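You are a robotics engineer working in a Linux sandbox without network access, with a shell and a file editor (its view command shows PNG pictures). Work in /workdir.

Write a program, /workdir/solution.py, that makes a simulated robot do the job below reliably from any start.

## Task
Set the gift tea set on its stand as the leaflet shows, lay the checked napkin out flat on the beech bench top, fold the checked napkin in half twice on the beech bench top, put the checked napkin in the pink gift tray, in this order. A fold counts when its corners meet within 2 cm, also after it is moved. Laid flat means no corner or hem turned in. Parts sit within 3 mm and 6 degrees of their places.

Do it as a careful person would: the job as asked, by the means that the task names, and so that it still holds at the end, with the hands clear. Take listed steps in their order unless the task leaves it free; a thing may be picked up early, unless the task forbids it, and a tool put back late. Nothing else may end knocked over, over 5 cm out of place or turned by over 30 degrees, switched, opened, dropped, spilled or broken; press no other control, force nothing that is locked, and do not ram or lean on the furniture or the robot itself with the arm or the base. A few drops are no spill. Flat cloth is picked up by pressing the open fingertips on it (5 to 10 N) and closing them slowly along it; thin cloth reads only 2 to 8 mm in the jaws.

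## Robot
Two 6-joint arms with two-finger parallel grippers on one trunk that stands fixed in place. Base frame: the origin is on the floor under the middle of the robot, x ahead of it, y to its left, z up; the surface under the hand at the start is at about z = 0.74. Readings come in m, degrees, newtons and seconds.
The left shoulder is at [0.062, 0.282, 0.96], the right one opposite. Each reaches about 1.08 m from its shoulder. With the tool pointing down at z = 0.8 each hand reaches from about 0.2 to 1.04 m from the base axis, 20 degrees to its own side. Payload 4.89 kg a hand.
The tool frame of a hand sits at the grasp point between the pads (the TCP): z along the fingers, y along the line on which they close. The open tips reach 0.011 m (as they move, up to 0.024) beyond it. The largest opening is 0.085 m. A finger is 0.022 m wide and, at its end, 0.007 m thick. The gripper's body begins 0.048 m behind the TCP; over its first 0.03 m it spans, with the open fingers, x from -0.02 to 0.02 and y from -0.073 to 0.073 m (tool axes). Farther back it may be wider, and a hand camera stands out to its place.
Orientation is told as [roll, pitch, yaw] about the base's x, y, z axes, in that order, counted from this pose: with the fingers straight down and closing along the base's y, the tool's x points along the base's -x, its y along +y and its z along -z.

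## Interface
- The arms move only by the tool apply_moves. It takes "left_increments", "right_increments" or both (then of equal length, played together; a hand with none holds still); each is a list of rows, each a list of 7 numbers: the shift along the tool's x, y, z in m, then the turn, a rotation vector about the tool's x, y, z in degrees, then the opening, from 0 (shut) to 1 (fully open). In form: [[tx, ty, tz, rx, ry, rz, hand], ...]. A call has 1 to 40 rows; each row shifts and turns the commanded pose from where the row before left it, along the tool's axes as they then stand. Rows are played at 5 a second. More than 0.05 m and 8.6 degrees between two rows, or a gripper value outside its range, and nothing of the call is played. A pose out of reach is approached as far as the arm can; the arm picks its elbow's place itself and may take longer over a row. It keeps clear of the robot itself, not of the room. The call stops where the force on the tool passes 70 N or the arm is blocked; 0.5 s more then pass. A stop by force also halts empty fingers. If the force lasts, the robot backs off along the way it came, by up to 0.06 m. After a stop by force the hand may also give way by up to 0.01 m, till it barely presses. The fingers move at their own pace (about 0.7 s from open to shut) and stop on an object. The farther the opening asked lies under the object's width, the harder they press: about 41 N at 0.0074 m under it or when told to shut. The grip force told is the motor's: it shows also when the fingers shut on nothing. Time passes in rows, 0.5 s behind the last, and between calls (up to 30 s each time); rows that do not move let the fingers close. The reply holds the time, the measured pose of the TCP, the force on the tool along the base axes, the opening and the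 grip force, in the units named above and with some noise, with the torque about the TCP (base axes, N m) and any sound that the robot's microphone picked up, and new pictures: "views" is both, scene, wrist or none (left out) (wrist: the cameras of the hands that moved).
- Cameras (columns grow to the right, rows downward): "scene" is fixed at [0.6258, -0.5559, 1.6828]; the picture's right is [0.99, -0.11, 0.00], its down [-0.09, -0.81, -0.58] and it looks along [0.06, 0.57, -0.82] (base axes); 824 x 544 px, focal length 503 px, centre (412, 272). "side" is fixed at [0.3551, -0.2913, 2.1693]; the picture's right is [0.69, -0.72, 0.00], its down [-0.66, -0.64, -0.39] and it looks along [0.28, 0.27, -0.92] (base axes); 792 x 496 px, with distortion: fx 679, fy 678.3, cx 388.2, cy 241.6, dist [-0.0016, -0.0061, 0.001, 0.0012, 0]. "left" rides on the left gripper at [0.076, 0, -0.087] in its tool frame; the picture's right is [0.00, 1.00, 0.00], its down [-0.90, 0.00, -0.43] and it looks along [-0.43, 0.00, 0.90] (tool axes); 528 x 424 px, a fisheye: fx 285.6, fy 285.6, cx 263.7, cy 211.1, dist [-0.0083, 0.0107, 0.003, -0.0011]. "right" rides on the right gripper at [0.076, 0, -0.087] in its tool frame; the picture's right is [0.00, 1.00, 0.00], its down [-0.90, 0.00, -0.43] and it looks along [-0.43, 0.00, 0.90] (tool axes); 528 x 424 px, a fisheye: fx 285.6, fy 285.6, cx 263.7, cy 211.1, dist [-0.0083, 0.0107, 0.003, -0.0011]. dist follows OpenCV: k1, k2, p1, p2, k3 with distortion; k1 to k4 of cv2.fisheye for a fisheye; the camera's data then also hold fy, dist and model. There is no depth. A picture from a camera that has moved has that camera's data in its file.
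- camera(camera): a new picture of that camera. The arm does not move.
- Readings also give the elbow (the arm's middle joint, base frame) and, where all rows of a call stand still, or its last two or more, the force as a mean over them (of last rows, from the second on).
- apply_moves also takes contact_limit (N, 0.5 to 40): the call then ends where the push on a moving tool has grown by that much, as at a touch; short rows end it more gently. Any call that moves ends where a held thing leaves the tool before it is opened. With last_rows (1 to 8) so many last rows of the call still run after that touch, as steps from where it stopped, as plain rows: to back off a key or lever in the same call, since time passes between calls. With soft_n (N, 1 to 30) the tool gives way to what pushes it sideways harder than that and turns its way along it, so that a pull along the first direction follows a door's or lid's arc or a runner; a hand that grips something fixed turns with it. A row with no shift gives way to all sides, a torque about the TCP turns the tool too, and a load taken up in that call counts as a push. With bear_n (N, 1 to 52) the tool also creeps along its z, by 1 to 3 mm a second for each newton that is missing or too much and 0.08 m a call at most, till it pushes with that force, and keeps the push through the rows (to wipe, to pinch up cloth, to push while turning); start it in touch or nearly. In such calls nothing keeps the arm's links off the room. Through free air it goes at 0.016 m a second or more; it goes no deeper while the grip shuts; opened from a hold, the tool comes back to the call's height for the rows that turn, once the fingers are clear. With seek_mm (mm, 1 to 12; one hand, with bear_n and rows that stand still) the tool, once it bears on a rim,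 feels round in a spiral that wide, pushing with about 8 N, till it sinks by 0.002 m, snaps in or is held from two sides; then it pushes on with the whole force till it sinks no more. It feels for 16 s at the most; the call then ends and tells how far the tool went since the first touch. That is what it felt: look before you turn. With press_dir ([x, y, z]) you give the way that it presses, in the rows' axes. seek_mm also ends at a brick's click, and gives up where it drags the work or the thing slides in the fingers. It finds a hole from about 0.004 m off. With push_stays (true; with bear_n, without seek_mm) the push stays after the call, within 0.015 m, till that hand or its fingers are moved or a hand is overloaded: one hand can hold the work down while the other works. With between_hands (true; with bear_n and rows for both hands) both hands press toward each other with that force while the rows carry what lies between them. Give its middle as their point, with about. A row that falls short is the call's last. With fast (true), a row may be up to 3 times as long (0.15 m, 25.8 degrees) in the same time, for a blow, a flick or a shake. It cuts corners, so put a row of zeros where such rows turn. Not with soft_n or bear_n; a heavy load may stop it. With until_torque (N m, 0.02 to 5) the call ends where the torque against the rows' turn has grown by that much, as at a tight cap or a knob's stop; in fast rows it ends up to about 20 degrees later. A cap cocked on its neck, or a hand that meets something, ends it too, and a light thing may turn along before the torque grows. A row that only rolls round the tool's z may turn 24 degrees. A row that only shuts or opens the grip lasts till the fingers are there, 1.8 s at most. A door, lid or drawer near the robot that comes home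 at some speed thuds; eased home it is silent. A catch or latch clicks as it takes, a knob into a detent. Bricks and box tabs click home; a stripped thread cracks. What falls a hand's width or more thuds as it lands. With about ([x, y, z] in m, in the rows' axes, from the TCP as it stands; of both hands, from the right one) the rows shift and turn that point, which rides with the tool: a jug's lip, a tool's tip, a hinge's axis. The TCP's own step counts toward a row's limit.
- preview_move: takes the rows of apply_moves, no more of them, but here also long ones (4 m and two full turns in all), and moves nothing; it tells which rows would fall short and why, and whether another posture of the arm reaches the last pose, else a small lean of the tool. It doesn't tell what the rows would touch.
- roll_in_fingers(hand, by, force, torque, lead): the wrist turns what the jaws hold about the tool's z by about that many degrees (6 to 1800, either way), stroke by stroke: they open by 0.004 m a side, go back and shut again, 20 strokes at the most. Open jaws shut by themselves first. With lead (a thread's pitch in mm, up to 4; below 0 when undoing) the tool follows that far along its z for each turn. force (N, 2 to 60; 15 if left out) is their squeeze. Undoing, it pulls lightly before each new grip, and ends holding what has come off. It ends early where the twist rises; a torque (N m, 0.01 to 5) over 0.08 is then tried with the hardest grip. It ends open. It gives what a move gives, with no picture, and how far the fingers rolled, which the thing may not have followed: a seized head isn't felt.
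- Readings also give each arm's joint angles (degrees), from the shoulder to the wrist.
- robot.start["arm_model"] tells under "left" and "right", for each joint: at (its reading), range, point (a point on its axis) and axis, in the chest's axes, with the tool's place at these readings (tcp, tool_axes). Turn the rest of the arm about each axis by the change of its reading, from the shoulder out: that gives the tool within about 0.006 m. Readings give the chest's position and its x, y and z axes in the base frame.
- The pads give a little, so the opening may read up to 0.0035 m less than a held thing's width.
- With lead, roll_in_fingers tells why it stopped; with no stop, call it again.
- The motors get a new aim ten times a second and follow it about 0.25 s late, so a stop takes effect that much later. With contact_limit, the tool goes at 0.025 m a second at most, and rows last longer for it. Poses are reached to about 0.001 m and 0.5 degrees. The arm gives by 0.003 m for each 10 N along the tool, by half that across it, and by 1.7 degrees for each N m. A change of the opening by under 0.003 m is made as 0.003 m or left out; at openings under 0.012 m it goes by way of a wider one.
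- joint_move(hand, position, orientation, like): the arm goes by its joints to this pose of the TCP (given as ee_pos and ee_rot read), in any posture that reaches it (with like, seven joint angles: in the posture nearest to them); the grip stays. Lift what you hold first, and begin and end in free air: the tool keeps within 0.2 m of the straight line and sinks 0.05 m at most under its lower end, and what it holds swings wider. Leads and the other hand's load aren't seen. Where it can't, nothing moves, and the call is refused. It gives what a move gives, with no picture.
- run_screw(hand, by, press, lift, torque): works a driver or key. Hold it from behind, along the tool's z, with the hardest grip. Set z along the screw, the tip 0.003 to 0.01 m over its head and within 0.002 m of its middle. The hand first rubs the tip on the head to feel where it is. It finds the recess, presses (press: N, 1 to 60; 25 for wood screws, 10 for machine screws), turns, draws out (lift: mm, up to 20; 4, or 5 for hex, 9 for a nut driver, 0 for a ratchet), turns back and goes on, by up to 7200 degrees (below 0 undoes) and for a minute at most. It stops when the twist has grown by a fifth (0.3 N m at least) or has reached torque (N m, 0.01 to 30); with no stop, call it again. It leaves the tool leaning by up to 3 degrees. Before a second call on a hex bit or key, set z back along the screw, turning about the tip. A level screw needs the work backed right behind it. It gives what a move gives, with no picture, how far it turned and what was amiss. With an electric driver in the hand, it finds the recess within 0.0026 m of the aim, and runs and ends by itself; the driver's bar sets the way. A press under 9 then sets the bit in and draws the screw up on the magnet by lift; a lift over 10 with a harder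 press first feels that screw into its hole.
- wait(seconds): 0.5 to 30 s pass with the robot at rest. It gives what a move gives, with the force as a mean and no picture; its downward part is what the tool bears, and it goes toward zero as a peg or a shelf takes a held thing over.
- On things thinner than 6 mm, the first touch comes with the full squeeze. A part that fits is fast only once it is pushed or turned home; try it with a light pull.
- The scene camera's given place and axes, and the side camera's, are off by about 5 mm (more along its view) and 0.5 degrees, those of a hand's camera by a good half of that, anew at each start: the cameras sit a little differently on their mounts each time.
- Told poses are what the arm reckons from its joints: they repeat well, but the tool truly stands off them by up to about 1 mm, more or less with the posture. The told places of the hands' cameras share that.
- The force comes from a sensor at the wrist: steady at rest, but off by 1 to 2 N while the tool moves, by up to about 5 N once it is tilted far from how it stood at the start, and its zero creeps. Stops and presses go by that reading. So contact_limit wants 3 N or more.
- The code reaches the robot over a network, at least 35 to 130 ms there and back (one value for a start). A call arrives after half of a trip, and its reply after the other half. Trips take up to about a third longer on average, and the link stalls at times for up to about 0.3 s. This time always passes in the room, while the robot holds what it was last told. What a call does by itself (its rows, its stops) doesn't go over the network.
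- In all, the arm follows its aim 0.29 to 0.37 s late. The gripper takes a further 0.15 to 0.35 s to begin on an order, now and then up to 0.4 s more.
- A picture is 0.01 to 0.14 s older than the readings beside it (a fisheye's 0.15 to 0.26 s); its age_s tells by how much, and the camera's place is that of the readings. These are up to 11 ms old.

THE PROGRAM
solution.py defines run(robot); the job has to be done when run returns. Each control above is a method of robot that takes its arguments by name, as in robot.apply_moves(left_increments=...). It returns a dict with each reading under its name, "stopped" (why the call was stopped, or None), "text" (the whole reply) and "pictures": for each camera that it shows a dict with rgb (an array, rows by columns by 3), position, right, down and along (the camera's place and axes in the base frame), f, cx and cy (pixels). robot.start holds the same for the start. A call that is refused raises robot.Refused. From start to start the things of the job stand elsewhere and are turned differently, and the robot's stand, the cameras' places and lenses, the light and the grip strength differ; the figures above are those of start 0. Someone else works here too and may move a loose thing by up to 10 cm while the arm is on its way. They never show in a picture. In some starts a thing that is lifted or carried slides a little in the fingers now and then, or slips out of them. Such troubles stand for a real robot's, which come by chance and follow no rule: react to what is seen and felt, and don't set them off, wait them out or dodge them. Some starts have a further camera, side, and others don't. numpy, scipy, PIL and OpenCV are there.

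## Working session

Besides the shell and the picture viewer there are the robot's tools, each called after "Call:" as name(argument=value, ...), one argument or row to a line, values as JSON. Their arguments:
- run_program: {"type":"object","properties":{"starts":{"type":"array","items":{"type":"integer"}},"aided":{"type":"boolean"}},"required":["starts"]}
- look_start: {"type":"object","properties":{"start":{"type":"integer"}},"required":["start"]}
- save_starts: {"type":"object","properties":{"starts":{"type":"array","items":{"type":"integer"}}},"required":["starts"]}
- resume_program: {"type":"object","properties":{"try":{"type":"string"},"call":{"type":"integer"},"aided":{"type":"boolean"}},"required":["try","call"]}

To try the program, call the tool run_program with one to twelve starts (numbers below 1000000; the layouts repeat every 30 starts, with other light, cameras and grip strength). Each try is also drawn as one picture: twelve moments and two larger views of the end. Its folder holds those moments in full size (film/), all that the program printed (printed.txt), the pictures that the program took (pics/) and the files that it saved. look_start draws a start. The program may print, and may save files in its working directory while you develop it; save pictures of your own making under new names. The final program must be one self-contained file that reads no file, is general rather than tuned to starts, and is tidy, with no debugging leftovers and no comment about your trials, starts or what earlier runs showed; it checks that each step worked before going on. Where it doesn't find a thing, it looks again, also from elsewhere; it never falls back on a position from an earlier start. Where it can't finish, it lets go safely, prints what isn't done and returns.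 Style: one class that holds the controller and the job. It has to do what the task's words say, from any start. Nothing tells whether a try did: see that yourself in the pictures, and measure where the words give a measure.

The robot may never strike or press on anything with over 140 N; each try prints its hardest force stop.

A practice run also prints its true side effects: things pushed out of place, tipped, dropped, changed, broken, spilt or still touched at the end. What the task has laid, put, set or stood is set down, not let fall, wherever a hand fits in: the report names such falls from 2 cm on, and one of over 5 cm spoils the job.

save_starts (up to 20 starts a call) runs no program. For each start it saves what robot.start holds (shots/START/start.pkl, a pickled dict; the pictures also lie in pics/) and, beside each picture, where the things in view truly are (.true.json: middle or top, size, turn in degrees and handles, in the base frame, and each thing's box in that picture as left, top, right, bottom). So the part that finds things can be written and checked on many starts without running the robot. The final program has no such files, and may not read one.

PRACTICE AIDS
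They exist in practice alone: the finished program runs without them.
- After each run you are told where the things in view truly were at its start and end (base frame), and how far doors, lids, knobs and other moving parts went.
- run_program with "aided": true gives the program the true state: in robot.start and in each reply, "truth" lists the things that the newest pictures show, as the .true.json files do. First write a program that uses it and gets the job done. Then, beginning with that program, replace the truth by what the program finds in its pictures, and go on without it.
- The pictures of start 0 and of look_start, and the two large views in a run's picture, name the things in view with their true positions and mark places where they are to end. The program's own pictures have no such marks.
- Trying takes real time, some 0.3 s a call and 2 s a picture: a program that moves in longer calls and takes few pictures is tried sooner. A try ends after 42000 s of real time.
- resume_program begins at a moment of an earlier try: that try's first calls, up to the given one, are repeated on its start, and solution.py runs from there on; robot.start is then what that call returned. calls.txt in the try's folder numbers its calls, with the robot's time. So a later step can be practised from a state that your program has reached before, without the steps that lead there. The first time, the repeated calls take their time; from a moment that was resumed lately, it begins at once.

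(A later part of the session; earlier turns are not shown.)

```bash
cd /workdir && sed -n 230,450p src/f_cloth.py
```

```text
        for hand in SIDE:
            with contextlib.suppress(Trouble):
                if self.opening[hand] < 0.3 or self.pose(hand)[0][2] < BENCH + 0.06:
                    self.go(hand, self.to(self.pose(hand)[0] + 0.01 * UP), self.to(opening=max(0.4, self.opening[hand])),
                            self.to(rows=3), self.to(self.pose(hand)[0] + 0.06 * UP, rows=3))

    def spread_stations(self, sides, gap, style):
        """Stations of both hands as they hang the napkin before the bench's edge and draw it onto the top."""
        hang_bearing, hang_lean, diagonal, lean, beyond = style

        def station(x, z, share):
            poses = {}
            for hand, side in sides.items():
                s, roll = SIDE[hand], diagonal * share
                axes = tool(side * heading(s * (90 + roll)), heading(s * (hang_bearing + share * (diagonal - hang_bearing))),
                            hang_lean + share * (lean - hang_lean))
                poses[hand] = self.touching(np.array([self.front + x + share * beyond, self.lane + s * gap / 2, BENCH + z]), axes)
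            return poses

        return [station(*step) for step in ((0.12, 0.31, 0), (-0.05, 0.31, 0), (-0.05, 0.2, 0), (0.03, 0.17, 0), (0.14, 0.1, 0.3),
                                            (0.24, 0.035, 0.75), (0.305, 0.008, 1), (0.325, 0.005, 1))]

    def plan_spread(self, grips, hems):
        """How to spread the napkin from these pinches, with the hems that lead from each to the other; or None."""
        sides = {hand: -np.sign(grips[hand][1][:, 0] @ hems[hand]) for hand in SIDE}
        poses = {hand: self.pinch_poses(*grip)[2] for hand, grip in grips.items()}
        tips = {hand: p + TIP * axes[:, 2] for hand, (p, axes) in poses.items()}
        across, middle = level(tips["left"] - tips["right"]), (tips["left"] + tips["right"]) / 2
        gap = min(np.linalg.norm(across), 0.22)
        middle = np.array([np.clip(middle[0], self.front + 0.12, self.front + 0.3), self.lane - 0.02, BENCH + 0.22])
        rise = [{hand: (p + 0.04 * UP, axes) for hand, (p, axes) in poses.items()}, {}]
        for hand, side in sides.items():
            out = SIDE[hand] * unit(across)
            rise[1][hand] = self.touching(middle + out * gap / 2, tool(side * out, out, 20))
        if not self.free(poses) or not self.carriable(rise):
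            return None
        ends, hangs = ((45, 45), (30, 42), (45, 32), (15, 35), (60, 35)), ((90, 30), (45, 35), (10, 30))
        for end, beyond, hang in itertools.product(ends, (self.beyond, 0), hangs):
            stations = self.spread_stations(sides, 0.25, (*hang, *end, beyond))
            way = rise[1:] + stations + self.release(stations[-1]) + stations[4:5]
            if all(map(self.clear, way[-5:-1])) and self.carriable(way) and self.rehearse(rise[:1] + way):
                return sides, rise, (*hang, *end, beyond), gap
        return None

    def spread(self, sides, rise, style, gap):
        """With the napkin in both hands: pulls it straight between them and lays it out."""
        self.follow(rise + self.spread_stations(sides, gap, style)[:1], 0.04)
        pulls = []
        for gap in (gap, *np.arange(gap + 0.01, 0.272, 0.008)):
            self.follow(self.spread_stations(sides, gap, style)[:1])
            self.move({hand: [self.to(rows=4)] for hand in SIDE})
            pulls.append((self.force("right") - self.force("left"))[1] / 2)
            if pulls[-1] - np.median(pulls) > 1.0:
                break
        self.log('gap',gap,np.array(pulls),style,sides)
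        stations = self.spread_stations(sides, gap - 0.004, style)
        self.follow(stations[1:3], 0.035)
        self.follow(stations[3:], 0.025)
        self.let_go(stations[-1], stations[4])
        self.napkin = np.array([self.front + 0.2, self.lane, BENCH])

    def spread_by_pair(self, pairs, crosswise):
        """Spreads the napkin from the ends of a hem that lies straight. False if there is none in reach.

        A hem that lies across the bench is preferred if crosswise, else one that runs away from the robot."""
        choices = []
        for rank, a, b, length in pairs:
            if np.linalg.norm(a["point"] - b["point"]) > max(0.88 * length, 0.22) and rank > pairs[0][0] - 0.9:
                for ends in (((a, 0), (b, 1)), ((b, 1), (a, 0))):
                    across = unit(ends[0][0]["point"] - ends[1][0]["point"])[1]
                    bonus = 0.15 * (ends[0][0] is a) + (0.2 if crosswise else -0.8) * abs(across) + 0.1 * across
                    choices += [(rank + bonus, dict(zip(SIDE, ends)))] * int(across > -0.4)
        for rank, ends in sorted(choices, key=lambda choice: -choice[0])[:10]:
            for both in itertools.product(*(self.pinch_ways(hand, ends[hand][0]) for hand in SIDE)):
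                grips = {hand: (ends[hand][0], axes) for hand, axes in zip(SIDE, both)}
                plan = self.plan_spread(grips, {hand: spot["hems"][leg] for hand, (spot, leg) in ends.items()})
                if plan:
                    self.log('pair',rank,[(c['tip'],round(c['quality'],2)) for c,_ in ends.values()])
                    self.pinch(grips)
                    self.spread(*plan)
                    return True
        return False

    def draw_out(self, leads, view):
        """The right hand draws the napkin along the bench by one of these corners (spot, hem) and keeps hold of it."""
        self.park("left")
        for (spot, hem), x, bearing in itertools.product(leads, (0.17, 0.24), (90, 60, 120)):
            goal = np.array([self.front + x, max(self.lane - 0.15, self.right_edge + 0.12), BENCH])
            twist = Rotation.from_rotvec(swing(hem, heading(bearing))).as_matrix()
            moved = {**spot, "tip": goal, "inward": twist @ spot["inward"]}
            taut = np.linalg.norm(view["border"] - goal, axis=1).max() > 0.31
            path = [(0.12, 0.06)] if taut else [(0.27, 0.25), (0.27, 0.38), (0.2, 0.24), (0.09, 0.09)]
            for axes in self.pinch_ways("right", spot):
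                above, _, shut = self.pinch_poses(spot, axes)
                end = tool(twist @ axes[:, 0])
                stations = [(shut[0] + 0.05 * UP, axes), *(self.touching(goal + [0, y, z], end) for y, z in path),
                            (self.pinch_poses(moved, end)[2][0] + 0.012 * UP, end)]
                stations = [{"right": pose} for pose in stations]
                if self.carriable(stations) and self.route({"right": above}, BENCH + 0.08):
                    self.log('draw',spot['tip'],spot['quality'],taut,bearing)
                    self.pinch({"right": (spot, axes)})
                    self.follow(stations, 0.03)
                    self.napkin = goal + [0, 0.17, 0]
                    return (moved, end), twist @ hem
        raise Trouble("the napkin is out of reach")

    def spread_by_second(self, grip, hem):
        """With one corner in the right hand: the left takes the corner that trails behind it, and both spread the napkin."""
        held, choices = grip[0]["tip"] + GATHER * grip[0]["inward"], []
        for spot in self.spots(self.see_napkin(["left"], 0.38, whole=False)):
            chord = level(held - spot["point"])
            leg = min(spot["hems"], key=lambda leg: angle(leg, chord))
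            if 0.17 < np.linalg.norm(chord) < 0.31:
                choices.append((spot["quality"] - 10 * abs(np.linalg.norm(chord) - 0.27) - angle(leg, chord) / 60, spot, leg))
        for rank, spot, leg in sorted(choices, key=lambda choice: -choice[0])[:4]:
            for axes in self.pinch_ways("left", spot):
                plan = self.plan_spread({"left": (spot, axes), "right": grip}, {"left": leg, "right": hem})
                if plan and self.route({"left": self.pinch_poses(spot, axes)[0]}, BENCH + 0.08):
                    self.log('second',rank,spot['tip'],spot['quality'])
                    self.pinch({"left": (spot, axes)})
                    self.spread(*plan)
                    return
        raise Trouble("no second corner is in reach")

    def settle(self, corner, inward, turned, height=0.005, bend=0.011):
        """Strokes a curled corner outward with the open fingers, then bends its crease back with half a pinch."""
        opening, ways = 0.034 / JAWS, []
        for hand, side, lean in itertools.product(SIDE, (1, -1), (0, 20, -20)):
            axes = tool(side * np.cross(UP, inward), np.cross(UP, inward), lean)
            poses = [self.touching(level(corner + (0.017 + d) * inward, BENCH + z), axes, opening)
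                     for d, z in ((0.03 + 2 * turned, 0.04), (0.03 + 2 * turned, height), (0.01, height))]
            if all(reach(hand, *pose) for pose in poses) and self.clear({hand: poses[2]}, opening):
                ways.append((self.effort(hand, poses[0]) + 5 * abs(lean), hand, poses))
        if not ways:
            raise Trouble("a corner of the napkin is out of reach")
        _, hand, poses = min(ways, key=lambda way: way[0])
        self.travel({hand: poses[0]}, opening, BENCH + 0.05)
        self.go(hand, self.to(*poses[1], rows=3), self.to(*poses[2]), step=0.008)
        self.go(hand, self.to(rows=5), self.to(self.pose(hand)[0] + bend / 2 * inward, opening=opening - bend / JAWS, rows=2),
                self.to(rows=3), bear_n=7)
        self.go(hand, self.to(self.pose(hand)[0] + 0.04 * UP, rows=4))

    def settle_corners(self, shape, which):
        points = shape["points"]
        for i in which:
            self.settle(points[i], self.corner_of(points, i)["inward"], min(shape["lack"][i], 0.04))

    @staticmethod
    def corner_of(points, i):
        return {"tip": points[i], "inward": unit(unit(points[i - 1] - points[i]) + unit(points[(i + 1) % 4] - points[i]))}

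    def flatten(self, shape, slack):
        """Strokes the corners of the spread napkin out. Returns them once none is turned in; None if one stays so."""
        far = shape["points"][:, 0] > shape["points"][:, 0].mean()
        curled = far | (shape["lack"] > 0.014)
        for stroke in range(4):
            self.settle_corners(shape, np.flatnonzero(curled))
            worst, shape = shape["lack"].max(), self.see_closely(shape["points"], shape["points"])
            if not self.spread_out(shape, slack + 0.003):
                break
            curled = shape["lack"] > np.where(far, 0.0145, 0.0115) + slack / 2 - 0.001 * (stroke == 0)
            self.log('close',shape['points'],shape['lack'],shape['sides']); self.nap('close')
            if not curled.any():
                return shape["points"]
            if stroke and shape["lack"].max() > max(0.018, worst - 0.003):
                break
        return None

    @staticmethod
    def spread_out(shape, slack):
        """Whether this figure is that of the whole napkin, give or take its corners."""
        return (shape and shape["bay"].max() < 0.008 + slack and np.abs(shape["sides"] - NAPKIN).max() < 0.011 + slack
                and shape["lack"].max() < 0.042)

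    def open_up(self, view, stalled):
        """Spreads the napkin once, from the likeliest ends of a hem; the longer it has not opened further, the more freely."""
        spots, crumpled = self.spots(view), view["area"] < 0.06
        self.peeling = crumpled and stalled % 2 == 1
        pairs = self.hem_pairs(view, spots)
        likely = [pair for pair in pairs if not crumpled or pair[0] > 0.1 + 0.5 * stalled]
        if not self.spread_by_pair(likely, crumpled or stalled % 2 == 0):
            leads = [min((a, a["hems"][0]), (b, b["hems"][1]), key=lambda lead: lead[0]["tip"][1]) for rank, a, b, _ in pairs[:3] if rank > -0.3]
            leads += [(spot, hem) for spot in spots for hem in spot["hems"]]
            self.spread_by_second(*self.draw_out(leads[stalled % 4:], view))

    def lay_out(self):
        """Gets the napkin to lie flat, and returns its four corners."""
        stalled, troubles, best = 0, 0, 0.0
        for attempt in range(40):
            if troubles > 8 or self.reading["time_s"] > TIME_LIMIT:
                break
            try:
                view, slack, self.peeling = self.see_napkin(), min(0.0006 * attempt, 0.008), False
                shape = self.quadrangle(view)
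                self.log('area',round(view['area']/0.09,3),shape and (shape['lack'],round(shape['bay'][0],4),shape['sides']))
                if self.spread_out(shape, slack):
                    points = self.flatten(shape, slack)
                    if points is not None:
                        return points
                    view = self.see_napkin()
                if troubles % 4 == 3 or box_gap(view["middle"], self.tray, TRAY) < 0.02:
                    self.fetch(view)
                    stalled, best = 0, 0.0
                else:
                    stalled, best = 0 if view["area"] > best else stalled + 1, max(best, 1.1 * view["area"])
                    self.open_up(view, stalled)
                troubles = 0
            except (Trouble, ValueError) as trouble:
                self.log('TROUBLE',repr(trouble))
                troubles += 1
                self.put_down()
        raise TimeoutError("the napkin could not be laid flat")

    def make_room(self):
        """Chooses the strip of bench for the napkin, farther back on a near bench, and slides the tray out of it."""
        ends = [place[0][1] - np.abs(turn(UP, place[1])[1, :2]) @ size[:2] for place, size in ((self.stand, STAND), (self.board, BOARD))]
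        self.lane, self.beyond = min(ends[0] - 0.235, ends[1] - 0.22, 0.0), np.clip(0.435 - self.front, 0, 0.05)
        self.park("left")
        border = self.see_napkin()["border"][::10]
        corner = np.array([self.front + self.beyond + 0.565, self.right_edge + 0.135, BENCH])
        self.slide_tray((corner, 0.0), border[box_gap(border, self.tray, TRAY) > 0])
```

```bash
cd /workdir && cat src/b_motion.py && cat dev/log.py && cat dev/m7.py dev/m12.py
```

```text
class Trouble(Exception):
    """A step could not be done as planned."""


class TeaSetJob:
    """Controller of the two arms and the job that they do."""

    def __init__(self, robot):
        self.robot = robot
        self.reading = robot.start
        self.opening = {hand: 1.0 for hand in SIDE}
        self.mount = {hand: CAMERA for hand in SIDE}
        self.balance = {hand: np.ones(3, np.float32) for hand in SIDE}
        self.front = self.right_edge = self.leaflet = self.stand = self.board = None
        self.tray = self.tray_home = self.napkin = self.heap = None
        self.lane = self.beyond = self.spine = self.length = None
        self.peeling, self.leniency = False, 0.0
        self.loose, self.placed, self.play = [], {}, PLAY

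    # ------------------------------------------------------------------ motion

    def pose(self, hand):
        turned = Rotation.from_euler("xyz", self.reading[hand + "_ee_rot"], degrees=True).as_matrix()
        return np.array(self.reading[hand + "_ee_pos"], float), turned @ np.diag([-1.0, 1.0, -1.0])

    def width(self, hand):
        return self.reading[hand + "_opening"]

    def holding(self, hand):
        return self.opening[hand] < 0.05 and self.width(hand) > 0.0007

    def force(self, hand):
        return np.array(self.reading[hand + "_contact_force"], float)

    @staticmethod
    def to(p=None, axes=None, opening=None, rows=1):
        """A waypoint; what is left out stays as it is."""
        return p, axes, opening, rows

    def rows_for(self, ways, step, degrees):
        """The rows that play the hands' waypoints together, and the places at which they end."""
        now = {hand: (self.pose(hand), self.opening[hand]) for hand in ways}
        rows = {hand: [] for hand in ways}
        for waypoints in itertools.zip_longest(*ways.values(), fillvalue=self.to()):
            goals, count = {}, 1
            for hand, (p, axes, opening, least) in zip(ways, waypoints):
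                start, was = now[hand]
                goal = (start[0] if p is None else p, start[1] if axes is None else axes)
                goals[hand] = (goal, was if opening is None else float(np.clip(opening, 0, 1)))
                tilt, roll = turns(hand, start, goal)
                count = max(count, least, int(np.ceil(np.linalg.norm(goal[0] - start[0]) / step)),
                            int(np.ceil(np.hypot(np.degrees(np.linalg.norm(tilt)), roll) / degrees)))
            for hand, (goal, opening) in goals.items():
                poses = between(hand, now[hand][0], goal, np.linspace(0, 1, count + 1))
                for (p, axes), (p1, axes1), g in zip(poses, poses[1:], np.linspace(now[hand][1], opening, count + 1)[1:]):
                    spin = Rotation.from_matrix(axes.T @ axes1).as_rotvec(degrees=True)
                    rows[hand].append([float(v) for v in (*((p1 - p) @ axes), *spin, g)])
            now = goals
        return rows, {hand: now[hand][0][0] for hand in ways}

    def move(self, ways, step=0.04, degrees=8.0, **options):
        """Plays the hands' waypoints together. True if a touch ended the move early."""
        rows, ends = self.rows_for(ways, step, degrees)
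        for first in range(0, max(map(len, rows.values())), 40):
            chunk = {hand + "_increments": rows[hand][first:first + 40] for hand in ways}
            self.reading = self.robot.apply_moves(**chunk, **options)
            for hand in ways:
                self.opening[hand] = chunk[hand + "_increments"][-1][6]
            if self.reading["stopped"]:
                if "contact_limit" in options:
                    return True
                raise Trouble("a move was stopped: " + self.reading["stopped"])
        for hand, p in ends.items():
            if not options and np.linalg.norm(self.pose(hand)[0] - p) > 0.008:
                raise Trouble(f"the {hand} hand fell short of its place")
        return False

    def go(self, hand, *waypoints, **options):
        return self.move({hand: list(waypoints)}, **options)

    def free(self, poses):
        """Whether the arms reach these poses, clear of each other, the bench and the leaflet."""
        arms = {hand: reach(hand, *poses[hand]) if hand in poses else arm(hand, *self.pose(hand)) for hand in SIDE}
        if any(arms[hand] is None for hand in poses):
            return False
        for hand in poses:
            points, radii = link_points(arms[hand][1])
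            points, radii = points[:-14], radii[:-14]
            over_bench = points[:, 1] + radii + 0.03 > (self.right_edge or -1)
            if (points[:, 2] - radii < BENCH)[over_bench].any() or (self.leaflet_gap(points) < radii + 0.005).any():
                return False
        return None in arms.values() or arm_gap(arms["left"][1], arms["right"][1]) > 0.014

    def leaflet_gap(self, points):
        """Distance of the points from the wedge that the leaning leaflet fills."""
        if self.leaflet is None:
            return np.ones(points.shape[:-1])
        foot, back, half = self.leaflet
        q = points - foot
        return np.max([0.59 * q[..., 2] - 0.81 * q @ back, np.abs(q @ np.cross(UP, back)) - half, q[..., 2] - 0.27], 0)

    def passable(self, stations):
        """Whether the way through these stations (each: hand -> pose) is free."""
        if not all(self.free(station) for station in stations[1:]):
            return False
        for a, b in zip(stations, stations[1:]):
            ways = {hand: between(hand, a[hand], b[hand], np.linspace(0, 1, 7)[1:-1]) for hand in b}
            if not all(self.free(dict(zip(ways, poses))) for poses in zip(*ways.values())):
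                return False
        return True

    @staticmethod
    def aloft(pose, floor):
        """The pose, raised till all of the gripper is above the floor."""
        p, axes = pose
        lowest = p[2] + min((gripper_points(opening, 1) @ axes[2]).min() for opening in (0, 1))
        return p + max(0.0, floor - lowest) * UP, axes

    def route(self, goals, floor=BENCH + 0.1):
        """Stations that take the hands to their goals over everything on the bench, or None."""
        start = {hand: self.pose(hand) for hand in goals}
        lifted, above = ({hand: self.aloft(poses[hand], floor) for hand in goals} for poses in (start, goals))
        rest = {hand: np.array([0.5, 0.3 * SIDE[hand], floor + 0.1]) for hand in goals}
        resting = [{hand: (rest[hand], tool(poses[hand][1][:, 0])) for hand in goals} for poses in (lifted, above)]
        for start, first in itertools.product(([lifted], [lifted, *resting]), (None, *goals)[:2 * len(goals) - 1]):
            stations = start + ([{**start[-1], first: above[first]}] if first else []) + [above, goals]
            if self.passable(stations):
                return stations
        return None

    def rehearse(self, stations):
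        """False if the robot itself foresees that it would fall short of one of these stations."""
        way = self.route(stations[0])
        if way:
            rows, _ = self.rows_for({hand: [self.to(*station[hand]) for station in way + stations] for hand in way[0]}, 1.0, 100)
            with contextlib.suppress(self.robot.Refused):
                text = self.robot.preview_move(**{hand + "_increments": rows[hand] for hand in rows})["text"]
                self.log('preview',len(way),len(stations),[len(r) for r in rows.values()],text[:330])
                return "fall short" not in text
        self.log('no preview',bool(way))
        return True

    def travel(self, goals, opening=None, floor=BENCH + 0.1):
        stations = self.route(goals, floor)
        if stations is None:
            self.park(*(OTHER[hand] for hand in goals))
            stations = self.route(goals, floor)
        if stations is None:
            raise Trouble("no free way for the arm")
        self.move({hand: [self.to(*station[hand], opening if i else None) for i, station in enumerate(stations)]
                   + [self.to(rows=2)] for hand in goals})

    def ways_aside(self, hand):
        """A free way that takes the hand to its resting place beside the work, or None; and the plainest way there."""
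        place, now = np.array([0.45, 0.47 * SIDE[hand], 1.0]), self.pose(hand)
        start = self.aloft(now, BENCH + 0.07)
        upright = tool(start[1][:, 0])
        goals = [(place, tool(side)) for side in (upright[:, 0], heading(180), heading(90 * SIDE[hand]))]
        detours = [[], [(start[0] + 0.03 * UP, upright)], [(np.array([0.6, start[0][1] + 0.1 * SIDE[hand], 0.93]), upright)]]
        ways = [[start, *detour, goal] for detour in detours for goal in goals]
        return next((way for way in ways if self.passable([{hand: pose} for pose in [now, *way]])), None), ways[4]

    def park(self, *hands):
        for hand in (hand for hand in hands if not self.holding(hand)):
            way, blind = self.ways_aside(hand)
            if np.linalg.norm(self.pose(hand)[0] - blind[-1][0]) > 0.01:
                other = None if way else self.ways_aside(OTHER[hand])[0]
                if other and not self.holding(OTHER[hand]):
                    self.go(OTHER[hand], *(self.to(*pose) for pose in other))
                    way = self.ways_aside(hand)[0]
                try:
                    self.go(hand, *(self.to(*pose) for pose in way or blind))
                except Trouble:
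                    self.swing_to(hand, blind[-1][0])

    def swing_to(self, hand, place):
        """Leaves it to the robot to find a way for the empty hand to this place."""
        try:
            self.reading = self.robot.joint_move(hand=hand, position=place.tolist(), orientation=[0, 0, 0], like=self.robot.start[hand + "_joint angles"])
        except self.robot.Refused as refusal:
            raise Trouble(f"the {hand} arm cannot get out of the way") from refusal

    def effort(self, hand, pose):
        """How far the joints have to go to this pose, in degrees."""
        a, b = arm(hand, *self.pose(hand)), arm(hand, *pose)
        return np.abs(a[0] - b[0]).max() + 0.3 * abs(b[0][5]) if a and b else 360.0

    # ------------------------------------------------------------------ pictures

    def shoot(self, hand):
        return self.develop(hand, self.robot.camera(camera=hand)["pictures"][hand])

    def develop(self, hand, raw):
        """A hand camera's picture with its calibrated place and a mask of what the gripper leaves visible."""
        p, axes = self.pose(hand)
        picture = {"rgb": raw["rgb"] * self.balance[hand], "hand": hand, "tool": (p, axes), "dist": raw["dist"],
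                   "focal": np.array([raw["f"], raw["fy"]]), "centre": np.array([raw["cx"], raw["cy"]]),
                   "position": p + axes @ self.mount[hand], "axes": np.column_stack([raw["right"], raw["down"], raw["along"]])}
        rows, columns = np.indices(raw["rgb"].shape[:2])
        seen = (np.hypot(columns - raw["cx"], rows - raw["cy"]) < 1.02 * raw["f"]).astype(np.uint8)
        sections = gripper_sections(np.clip(self.width(hand) / JAWS, 0, 1))[:-1]
        for a, b, side in ((a, b, side) for a, b in zip(sections, sections[1:]) for side in (-1, 1)):
            corners = [(x * (s[2] + 0.001), side * y, s[3] + 0.001) for s in (a, b) for x in (-1, 1)
                       for y in np.linspace(s[0] - 0.002, s[1] + 0.003, 4)]
            pixels = project(picture, p + np.array(corners) @ axes.T)
            cv2.fillConvexPoly(seen, cv2.convexHull(pixels.round().astype(np.int32)), 0)
        picture["seen"] = seen
        return picture

    def calibrate(self, pictures):
        """Finds where a camera truly sits from the edges of the open fingers in its pictures."""
        first = pictures[0]
        p, axes = first["tool"]
        shade = np.mean([np.log(cv2.GaussianBlur(picture["rgb"][..., 0], (0, 0), 0.8) + 4) for picture in pictures], 0)
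        edges = np.linspace(PAD_EDGES[:, 0], PAD_EDGES[:, 1], 12)
        points = p + np.stack([edges, edges * [1, -1, 1]]) @ axes.T
        along = np.diff(project(first, points[:, [0, -1]]), axis=1)
        across = along[..., ::-1] * [1, -1] / np.linalg.norm(along, axis=-1, keepdims=True)
        across *= np.array([[-1, 1, 1], [1, -1, -1]])[:, None, :, None]

        def dullness(millimetres):
            pixels = project({**first, "position": p + axes @ CAMERA + first["axes"] @ millimetres / 1000}, points)
            light, dark = (map_coordinates(shade, (pixels + s * across).T[::-1], order=1) for s in (1, -1))
            return -np.sqrt(np.maximum((light - dark).mean(1), 0)).sum()

        rough = min(itertools.product(range(-9, 10), range(-9, 10), range(-12, 13, 2)), key=dullness)
        fine = minimize(dullness, rough, method="Nelder-Mead", options={"initial_simplex": rough + np.eye(4, 3)})
        self.mount[first["hand"]] = CAMERA + first["axes"] @ fine.x / 1000 @ axes
        for picture in pictures:
            picture["position"] = joined(picture["tool"], (self.mount[first["hand"]], np.eye(3)))[0]

    @staticmethod
    def viewpoint(target, distance, bearing, tilt):
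        """Tool pose whose camera sees the target from that bearing, tilt degrees off the vertical."""
        side = heading(bearing)
        axes = tool(side, side, tilt - 15)
        return target - axes @ (CAMERA + distance * np.array([-0.259, 0, 0.966])), axes

    def look(self, hands, target, distance, bearings=range(0, 360, 45), tilts=(5, 15, 30)):
        """A picture of the target from the handiest of these viewpoints, or None."""
        for tilt in tilts:
            options = [(hand, self.viewpoint(target, distance, bearing, tilt)) for hand in hands for bearing in bearings]
            options = [(hand, pose) for hand, pose in options if reach(hand, *pose)]
            for hand, pose in sorted(options, key=lambda option: self.effort(*option)):
                if np.linalg.norm(level(self.pose(OTHER[hand])[0] - target)) < 0.27 or not self.route({hand: pose}):
                    self.park(OTHER[hand])
                if self.route({hand: pose}):
                    self.travel({hand: pose}, 1.0)
                    return self.shoot(hand)
        return None

    @staticmethod
    def plan_view(pictures, low, high, cell, z=BENCH):
        """The plane at height z as seen from straight above: colours, what was seen, and the cells' places."""
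        x, y = np.meshgrid(np.arange(low[0], high[0], cell), np.arange(low[1], high[1], cell), indexing="ij")
        places = np.stack([x, y, np.full_like(x, z)], -1)
        image, best = np.ones(places.shape, np.float32), np.zeros(x.shape)
        for picture in pictures:
            u, v = project(picture, places).astype(np.float32).transpose(2, 0, 1)
            rays = picture["position"] - places
            steep = rays[..., 2] / (rays ** 2).sum(-1) * cv2.remap(picture["seen"], u, v, cv2.INTER_NEAREST)
            better = steep > best
            image[better] = cv2.remap(picture["rgb"], u, v, cv2.INTER_LINEAR, borderMode=cv2.BORDER_REPLICATE)[better]
            best = np.maximum(best, steep)
        return image, best > 0, places


import pickle, time, traceback, base64, sys
class Proxy:
    def __init__(s,robot,job): s.r=robot; s.j=job; s.n=0; s.start=robot.start; s.Refused=robot.Refused; s.states={}
    def __getattr__(s,name):
        f=getattr(s.r,name)
        def call(**k):
            s.states[s.n]=pickle.dumps({a:v for a,v in s.j.__dict__.items() if a not in('robot','reading','shots','truth','seen_truth','lines')})
            r=f(**k); s.n+=1; return r
        return call
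class Dev(TeaSetJob):
    def __init__(self, robot):
        super().__init__(Proxy(robot,self)); self.shots=[]; self.tag=''; self.truth={}; self.note(robot.start); self.lines=open('log.txt','w')
        if STATE:
            n,st=pickle.loads(base64.b64decode(STATE)); self.__dict__.update(st); self.robot.n=n
            if 'left_ee_pos' not in self.reading: self.reading=robot.wait(seconds=0.5); self.robot.n+=1
            self.opening={h:float(min(1,self.width(h)/JAWS)) if self.width(h)>0.004 else 0.0 for h in SIDE}
    def note(self,r):
        T={}
        for t in r.get('truth') or []: T.setdefault(t['name'],[]).append(t)
        for k,v in T.items():
            if k!='gift teacup' or len(v)>=len(self.truth.get(k,[])): self.truth[k]=v
        self.seen_truth=T
    def log(self,*a):
        with np.printoptions(precision=4,suppress=True,legacy='1.25'): print(self.reading['time_s'],'#%d'%self.robot.n,' '.join(str(x) for x in a).replace('array','').replace('\n',''),file=self.lines,flush=True)
    def shoot(self,hand):
        r=self.robot.camera(camera=hand); self.note(r); raw=dict(r['pictures'][hand])
        self.shots.append(dict(hand=hand,raw={**raw,'rgb':cv2.imencode('.png',raw['rgb'])[1]},tag=self.tag,truth=self.seen_truth,mount=self.mount[hand],balance=self.balance[hand],call=self.robot.n,reading={k:v for k,v in self.reading.items() if k not in('pictures','truth','text','arm_model')}))
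        f=sys._getframe(1); names=[]
        while f and len(names)<4: names.append(f.f_code.co_name); f=f.f_back
        self.shots[-1]['by']=names
        nap=self.seen_truth.get('checked napkin')
        self.log('shot',len(self.shots)-1,hand,'/'.join(names[:3]),([[round(1000*o[0]),round(1000*o[1]),round(1000*o[2]-740)] for o in nap[0]['own_corners']],nap[0]['lies_open']) if nap and self.tag=='cloth' else '')
        return self.develop(hand,raw)
    def told(self,kind,pose):
        c=pose[0]+pose[1]@{'pot':[0.0041,0,0.0235],'lid':[0,0,0.013],'cup':[0.0017,0,0.0115]}[kind]
        out='at %s tilt %.1f yaw %.1f'%((1000*c).round(1),angle(pose[1][:,2],UP),bearing_of(pose[1][:,0]))
        T=self.seen_truth.get({'pot':'gift teapot','lid':'coiled teapot lid','cup':'gift teacup'}[kind])
        if T:
            t=min(T,key=lambda t:np.linalg.norm(t['centre']-c)); out+=' ERR %s true tilt %d yaw %d'%((1000*(c-t['centre'])).round(1),t['tilt'],t['yaw'])
        return out
    def nap(self,label):
        self.note(self.robot.camera(camera='scene')); nap=self.seen_truth.get('checked napkin')
        if nap:
            C=np.array(nap[0]['own_corners']); D=sorted(round(1000*np.linalg.norm(a-b)) for a,b in itertools.combinations(C,2))
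            self.log('NAP',label,[[round(1000*o[0]),round(1000*o[1]),round(1000*o[2]-740)] for o in C],D,nap[0]['lies_open'])
            if getattr(self,'frame',None):
                o,u,v=self.frame; o=C.mean(0) if label in('pinched','drawn','loaded','end') else o
                self.log('REL',label,' '.join('%d,%d,%d'%(1000*(c-o)@u,1000*(c-o)@v,1000*c[2]-740) for c in C),'max',max([d for d in D if d<100] or [0]),'top',round(1000*nap[0]['top_z']-740))
    def finish(self):
        self.robot.states[self.robot.n]=pickle.dumps({a:v for a,v in self.__dict__.items() if a not in('robot','reading','shots','truth','seen_truth','lines')})
        pickle.dump(self.shots,open('shots.pkl','wb')); pickle.dump(self.robot.states,open('states.pkl','wb'))
def run(robot):
    j=Dev(robot)
    try: main(j)
    except Exception as e: print(repr(e)[:200]); j.log(traceback.format_exc())
    j.finish()
def main(j):
    if not STATE: return j.run()
    j.tag='cloth'; j.leniency=0; j.length=getattr(j,'length',None) or 0.1485
    for s in globals().get('VARIANT',{}).get('steps',['pack_napkin','return_tray']): getattr(j,s)()
    j.nap('end')
def main(j):
    j.survey(); j.tag='cloth'
    j.succeeds(j.pack_napkin,'napkin'); j.succeeds(j.return_tray,'tray'); j.nap('end'); j.park(*SIDE)
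TIME_LIMIT=1500
```

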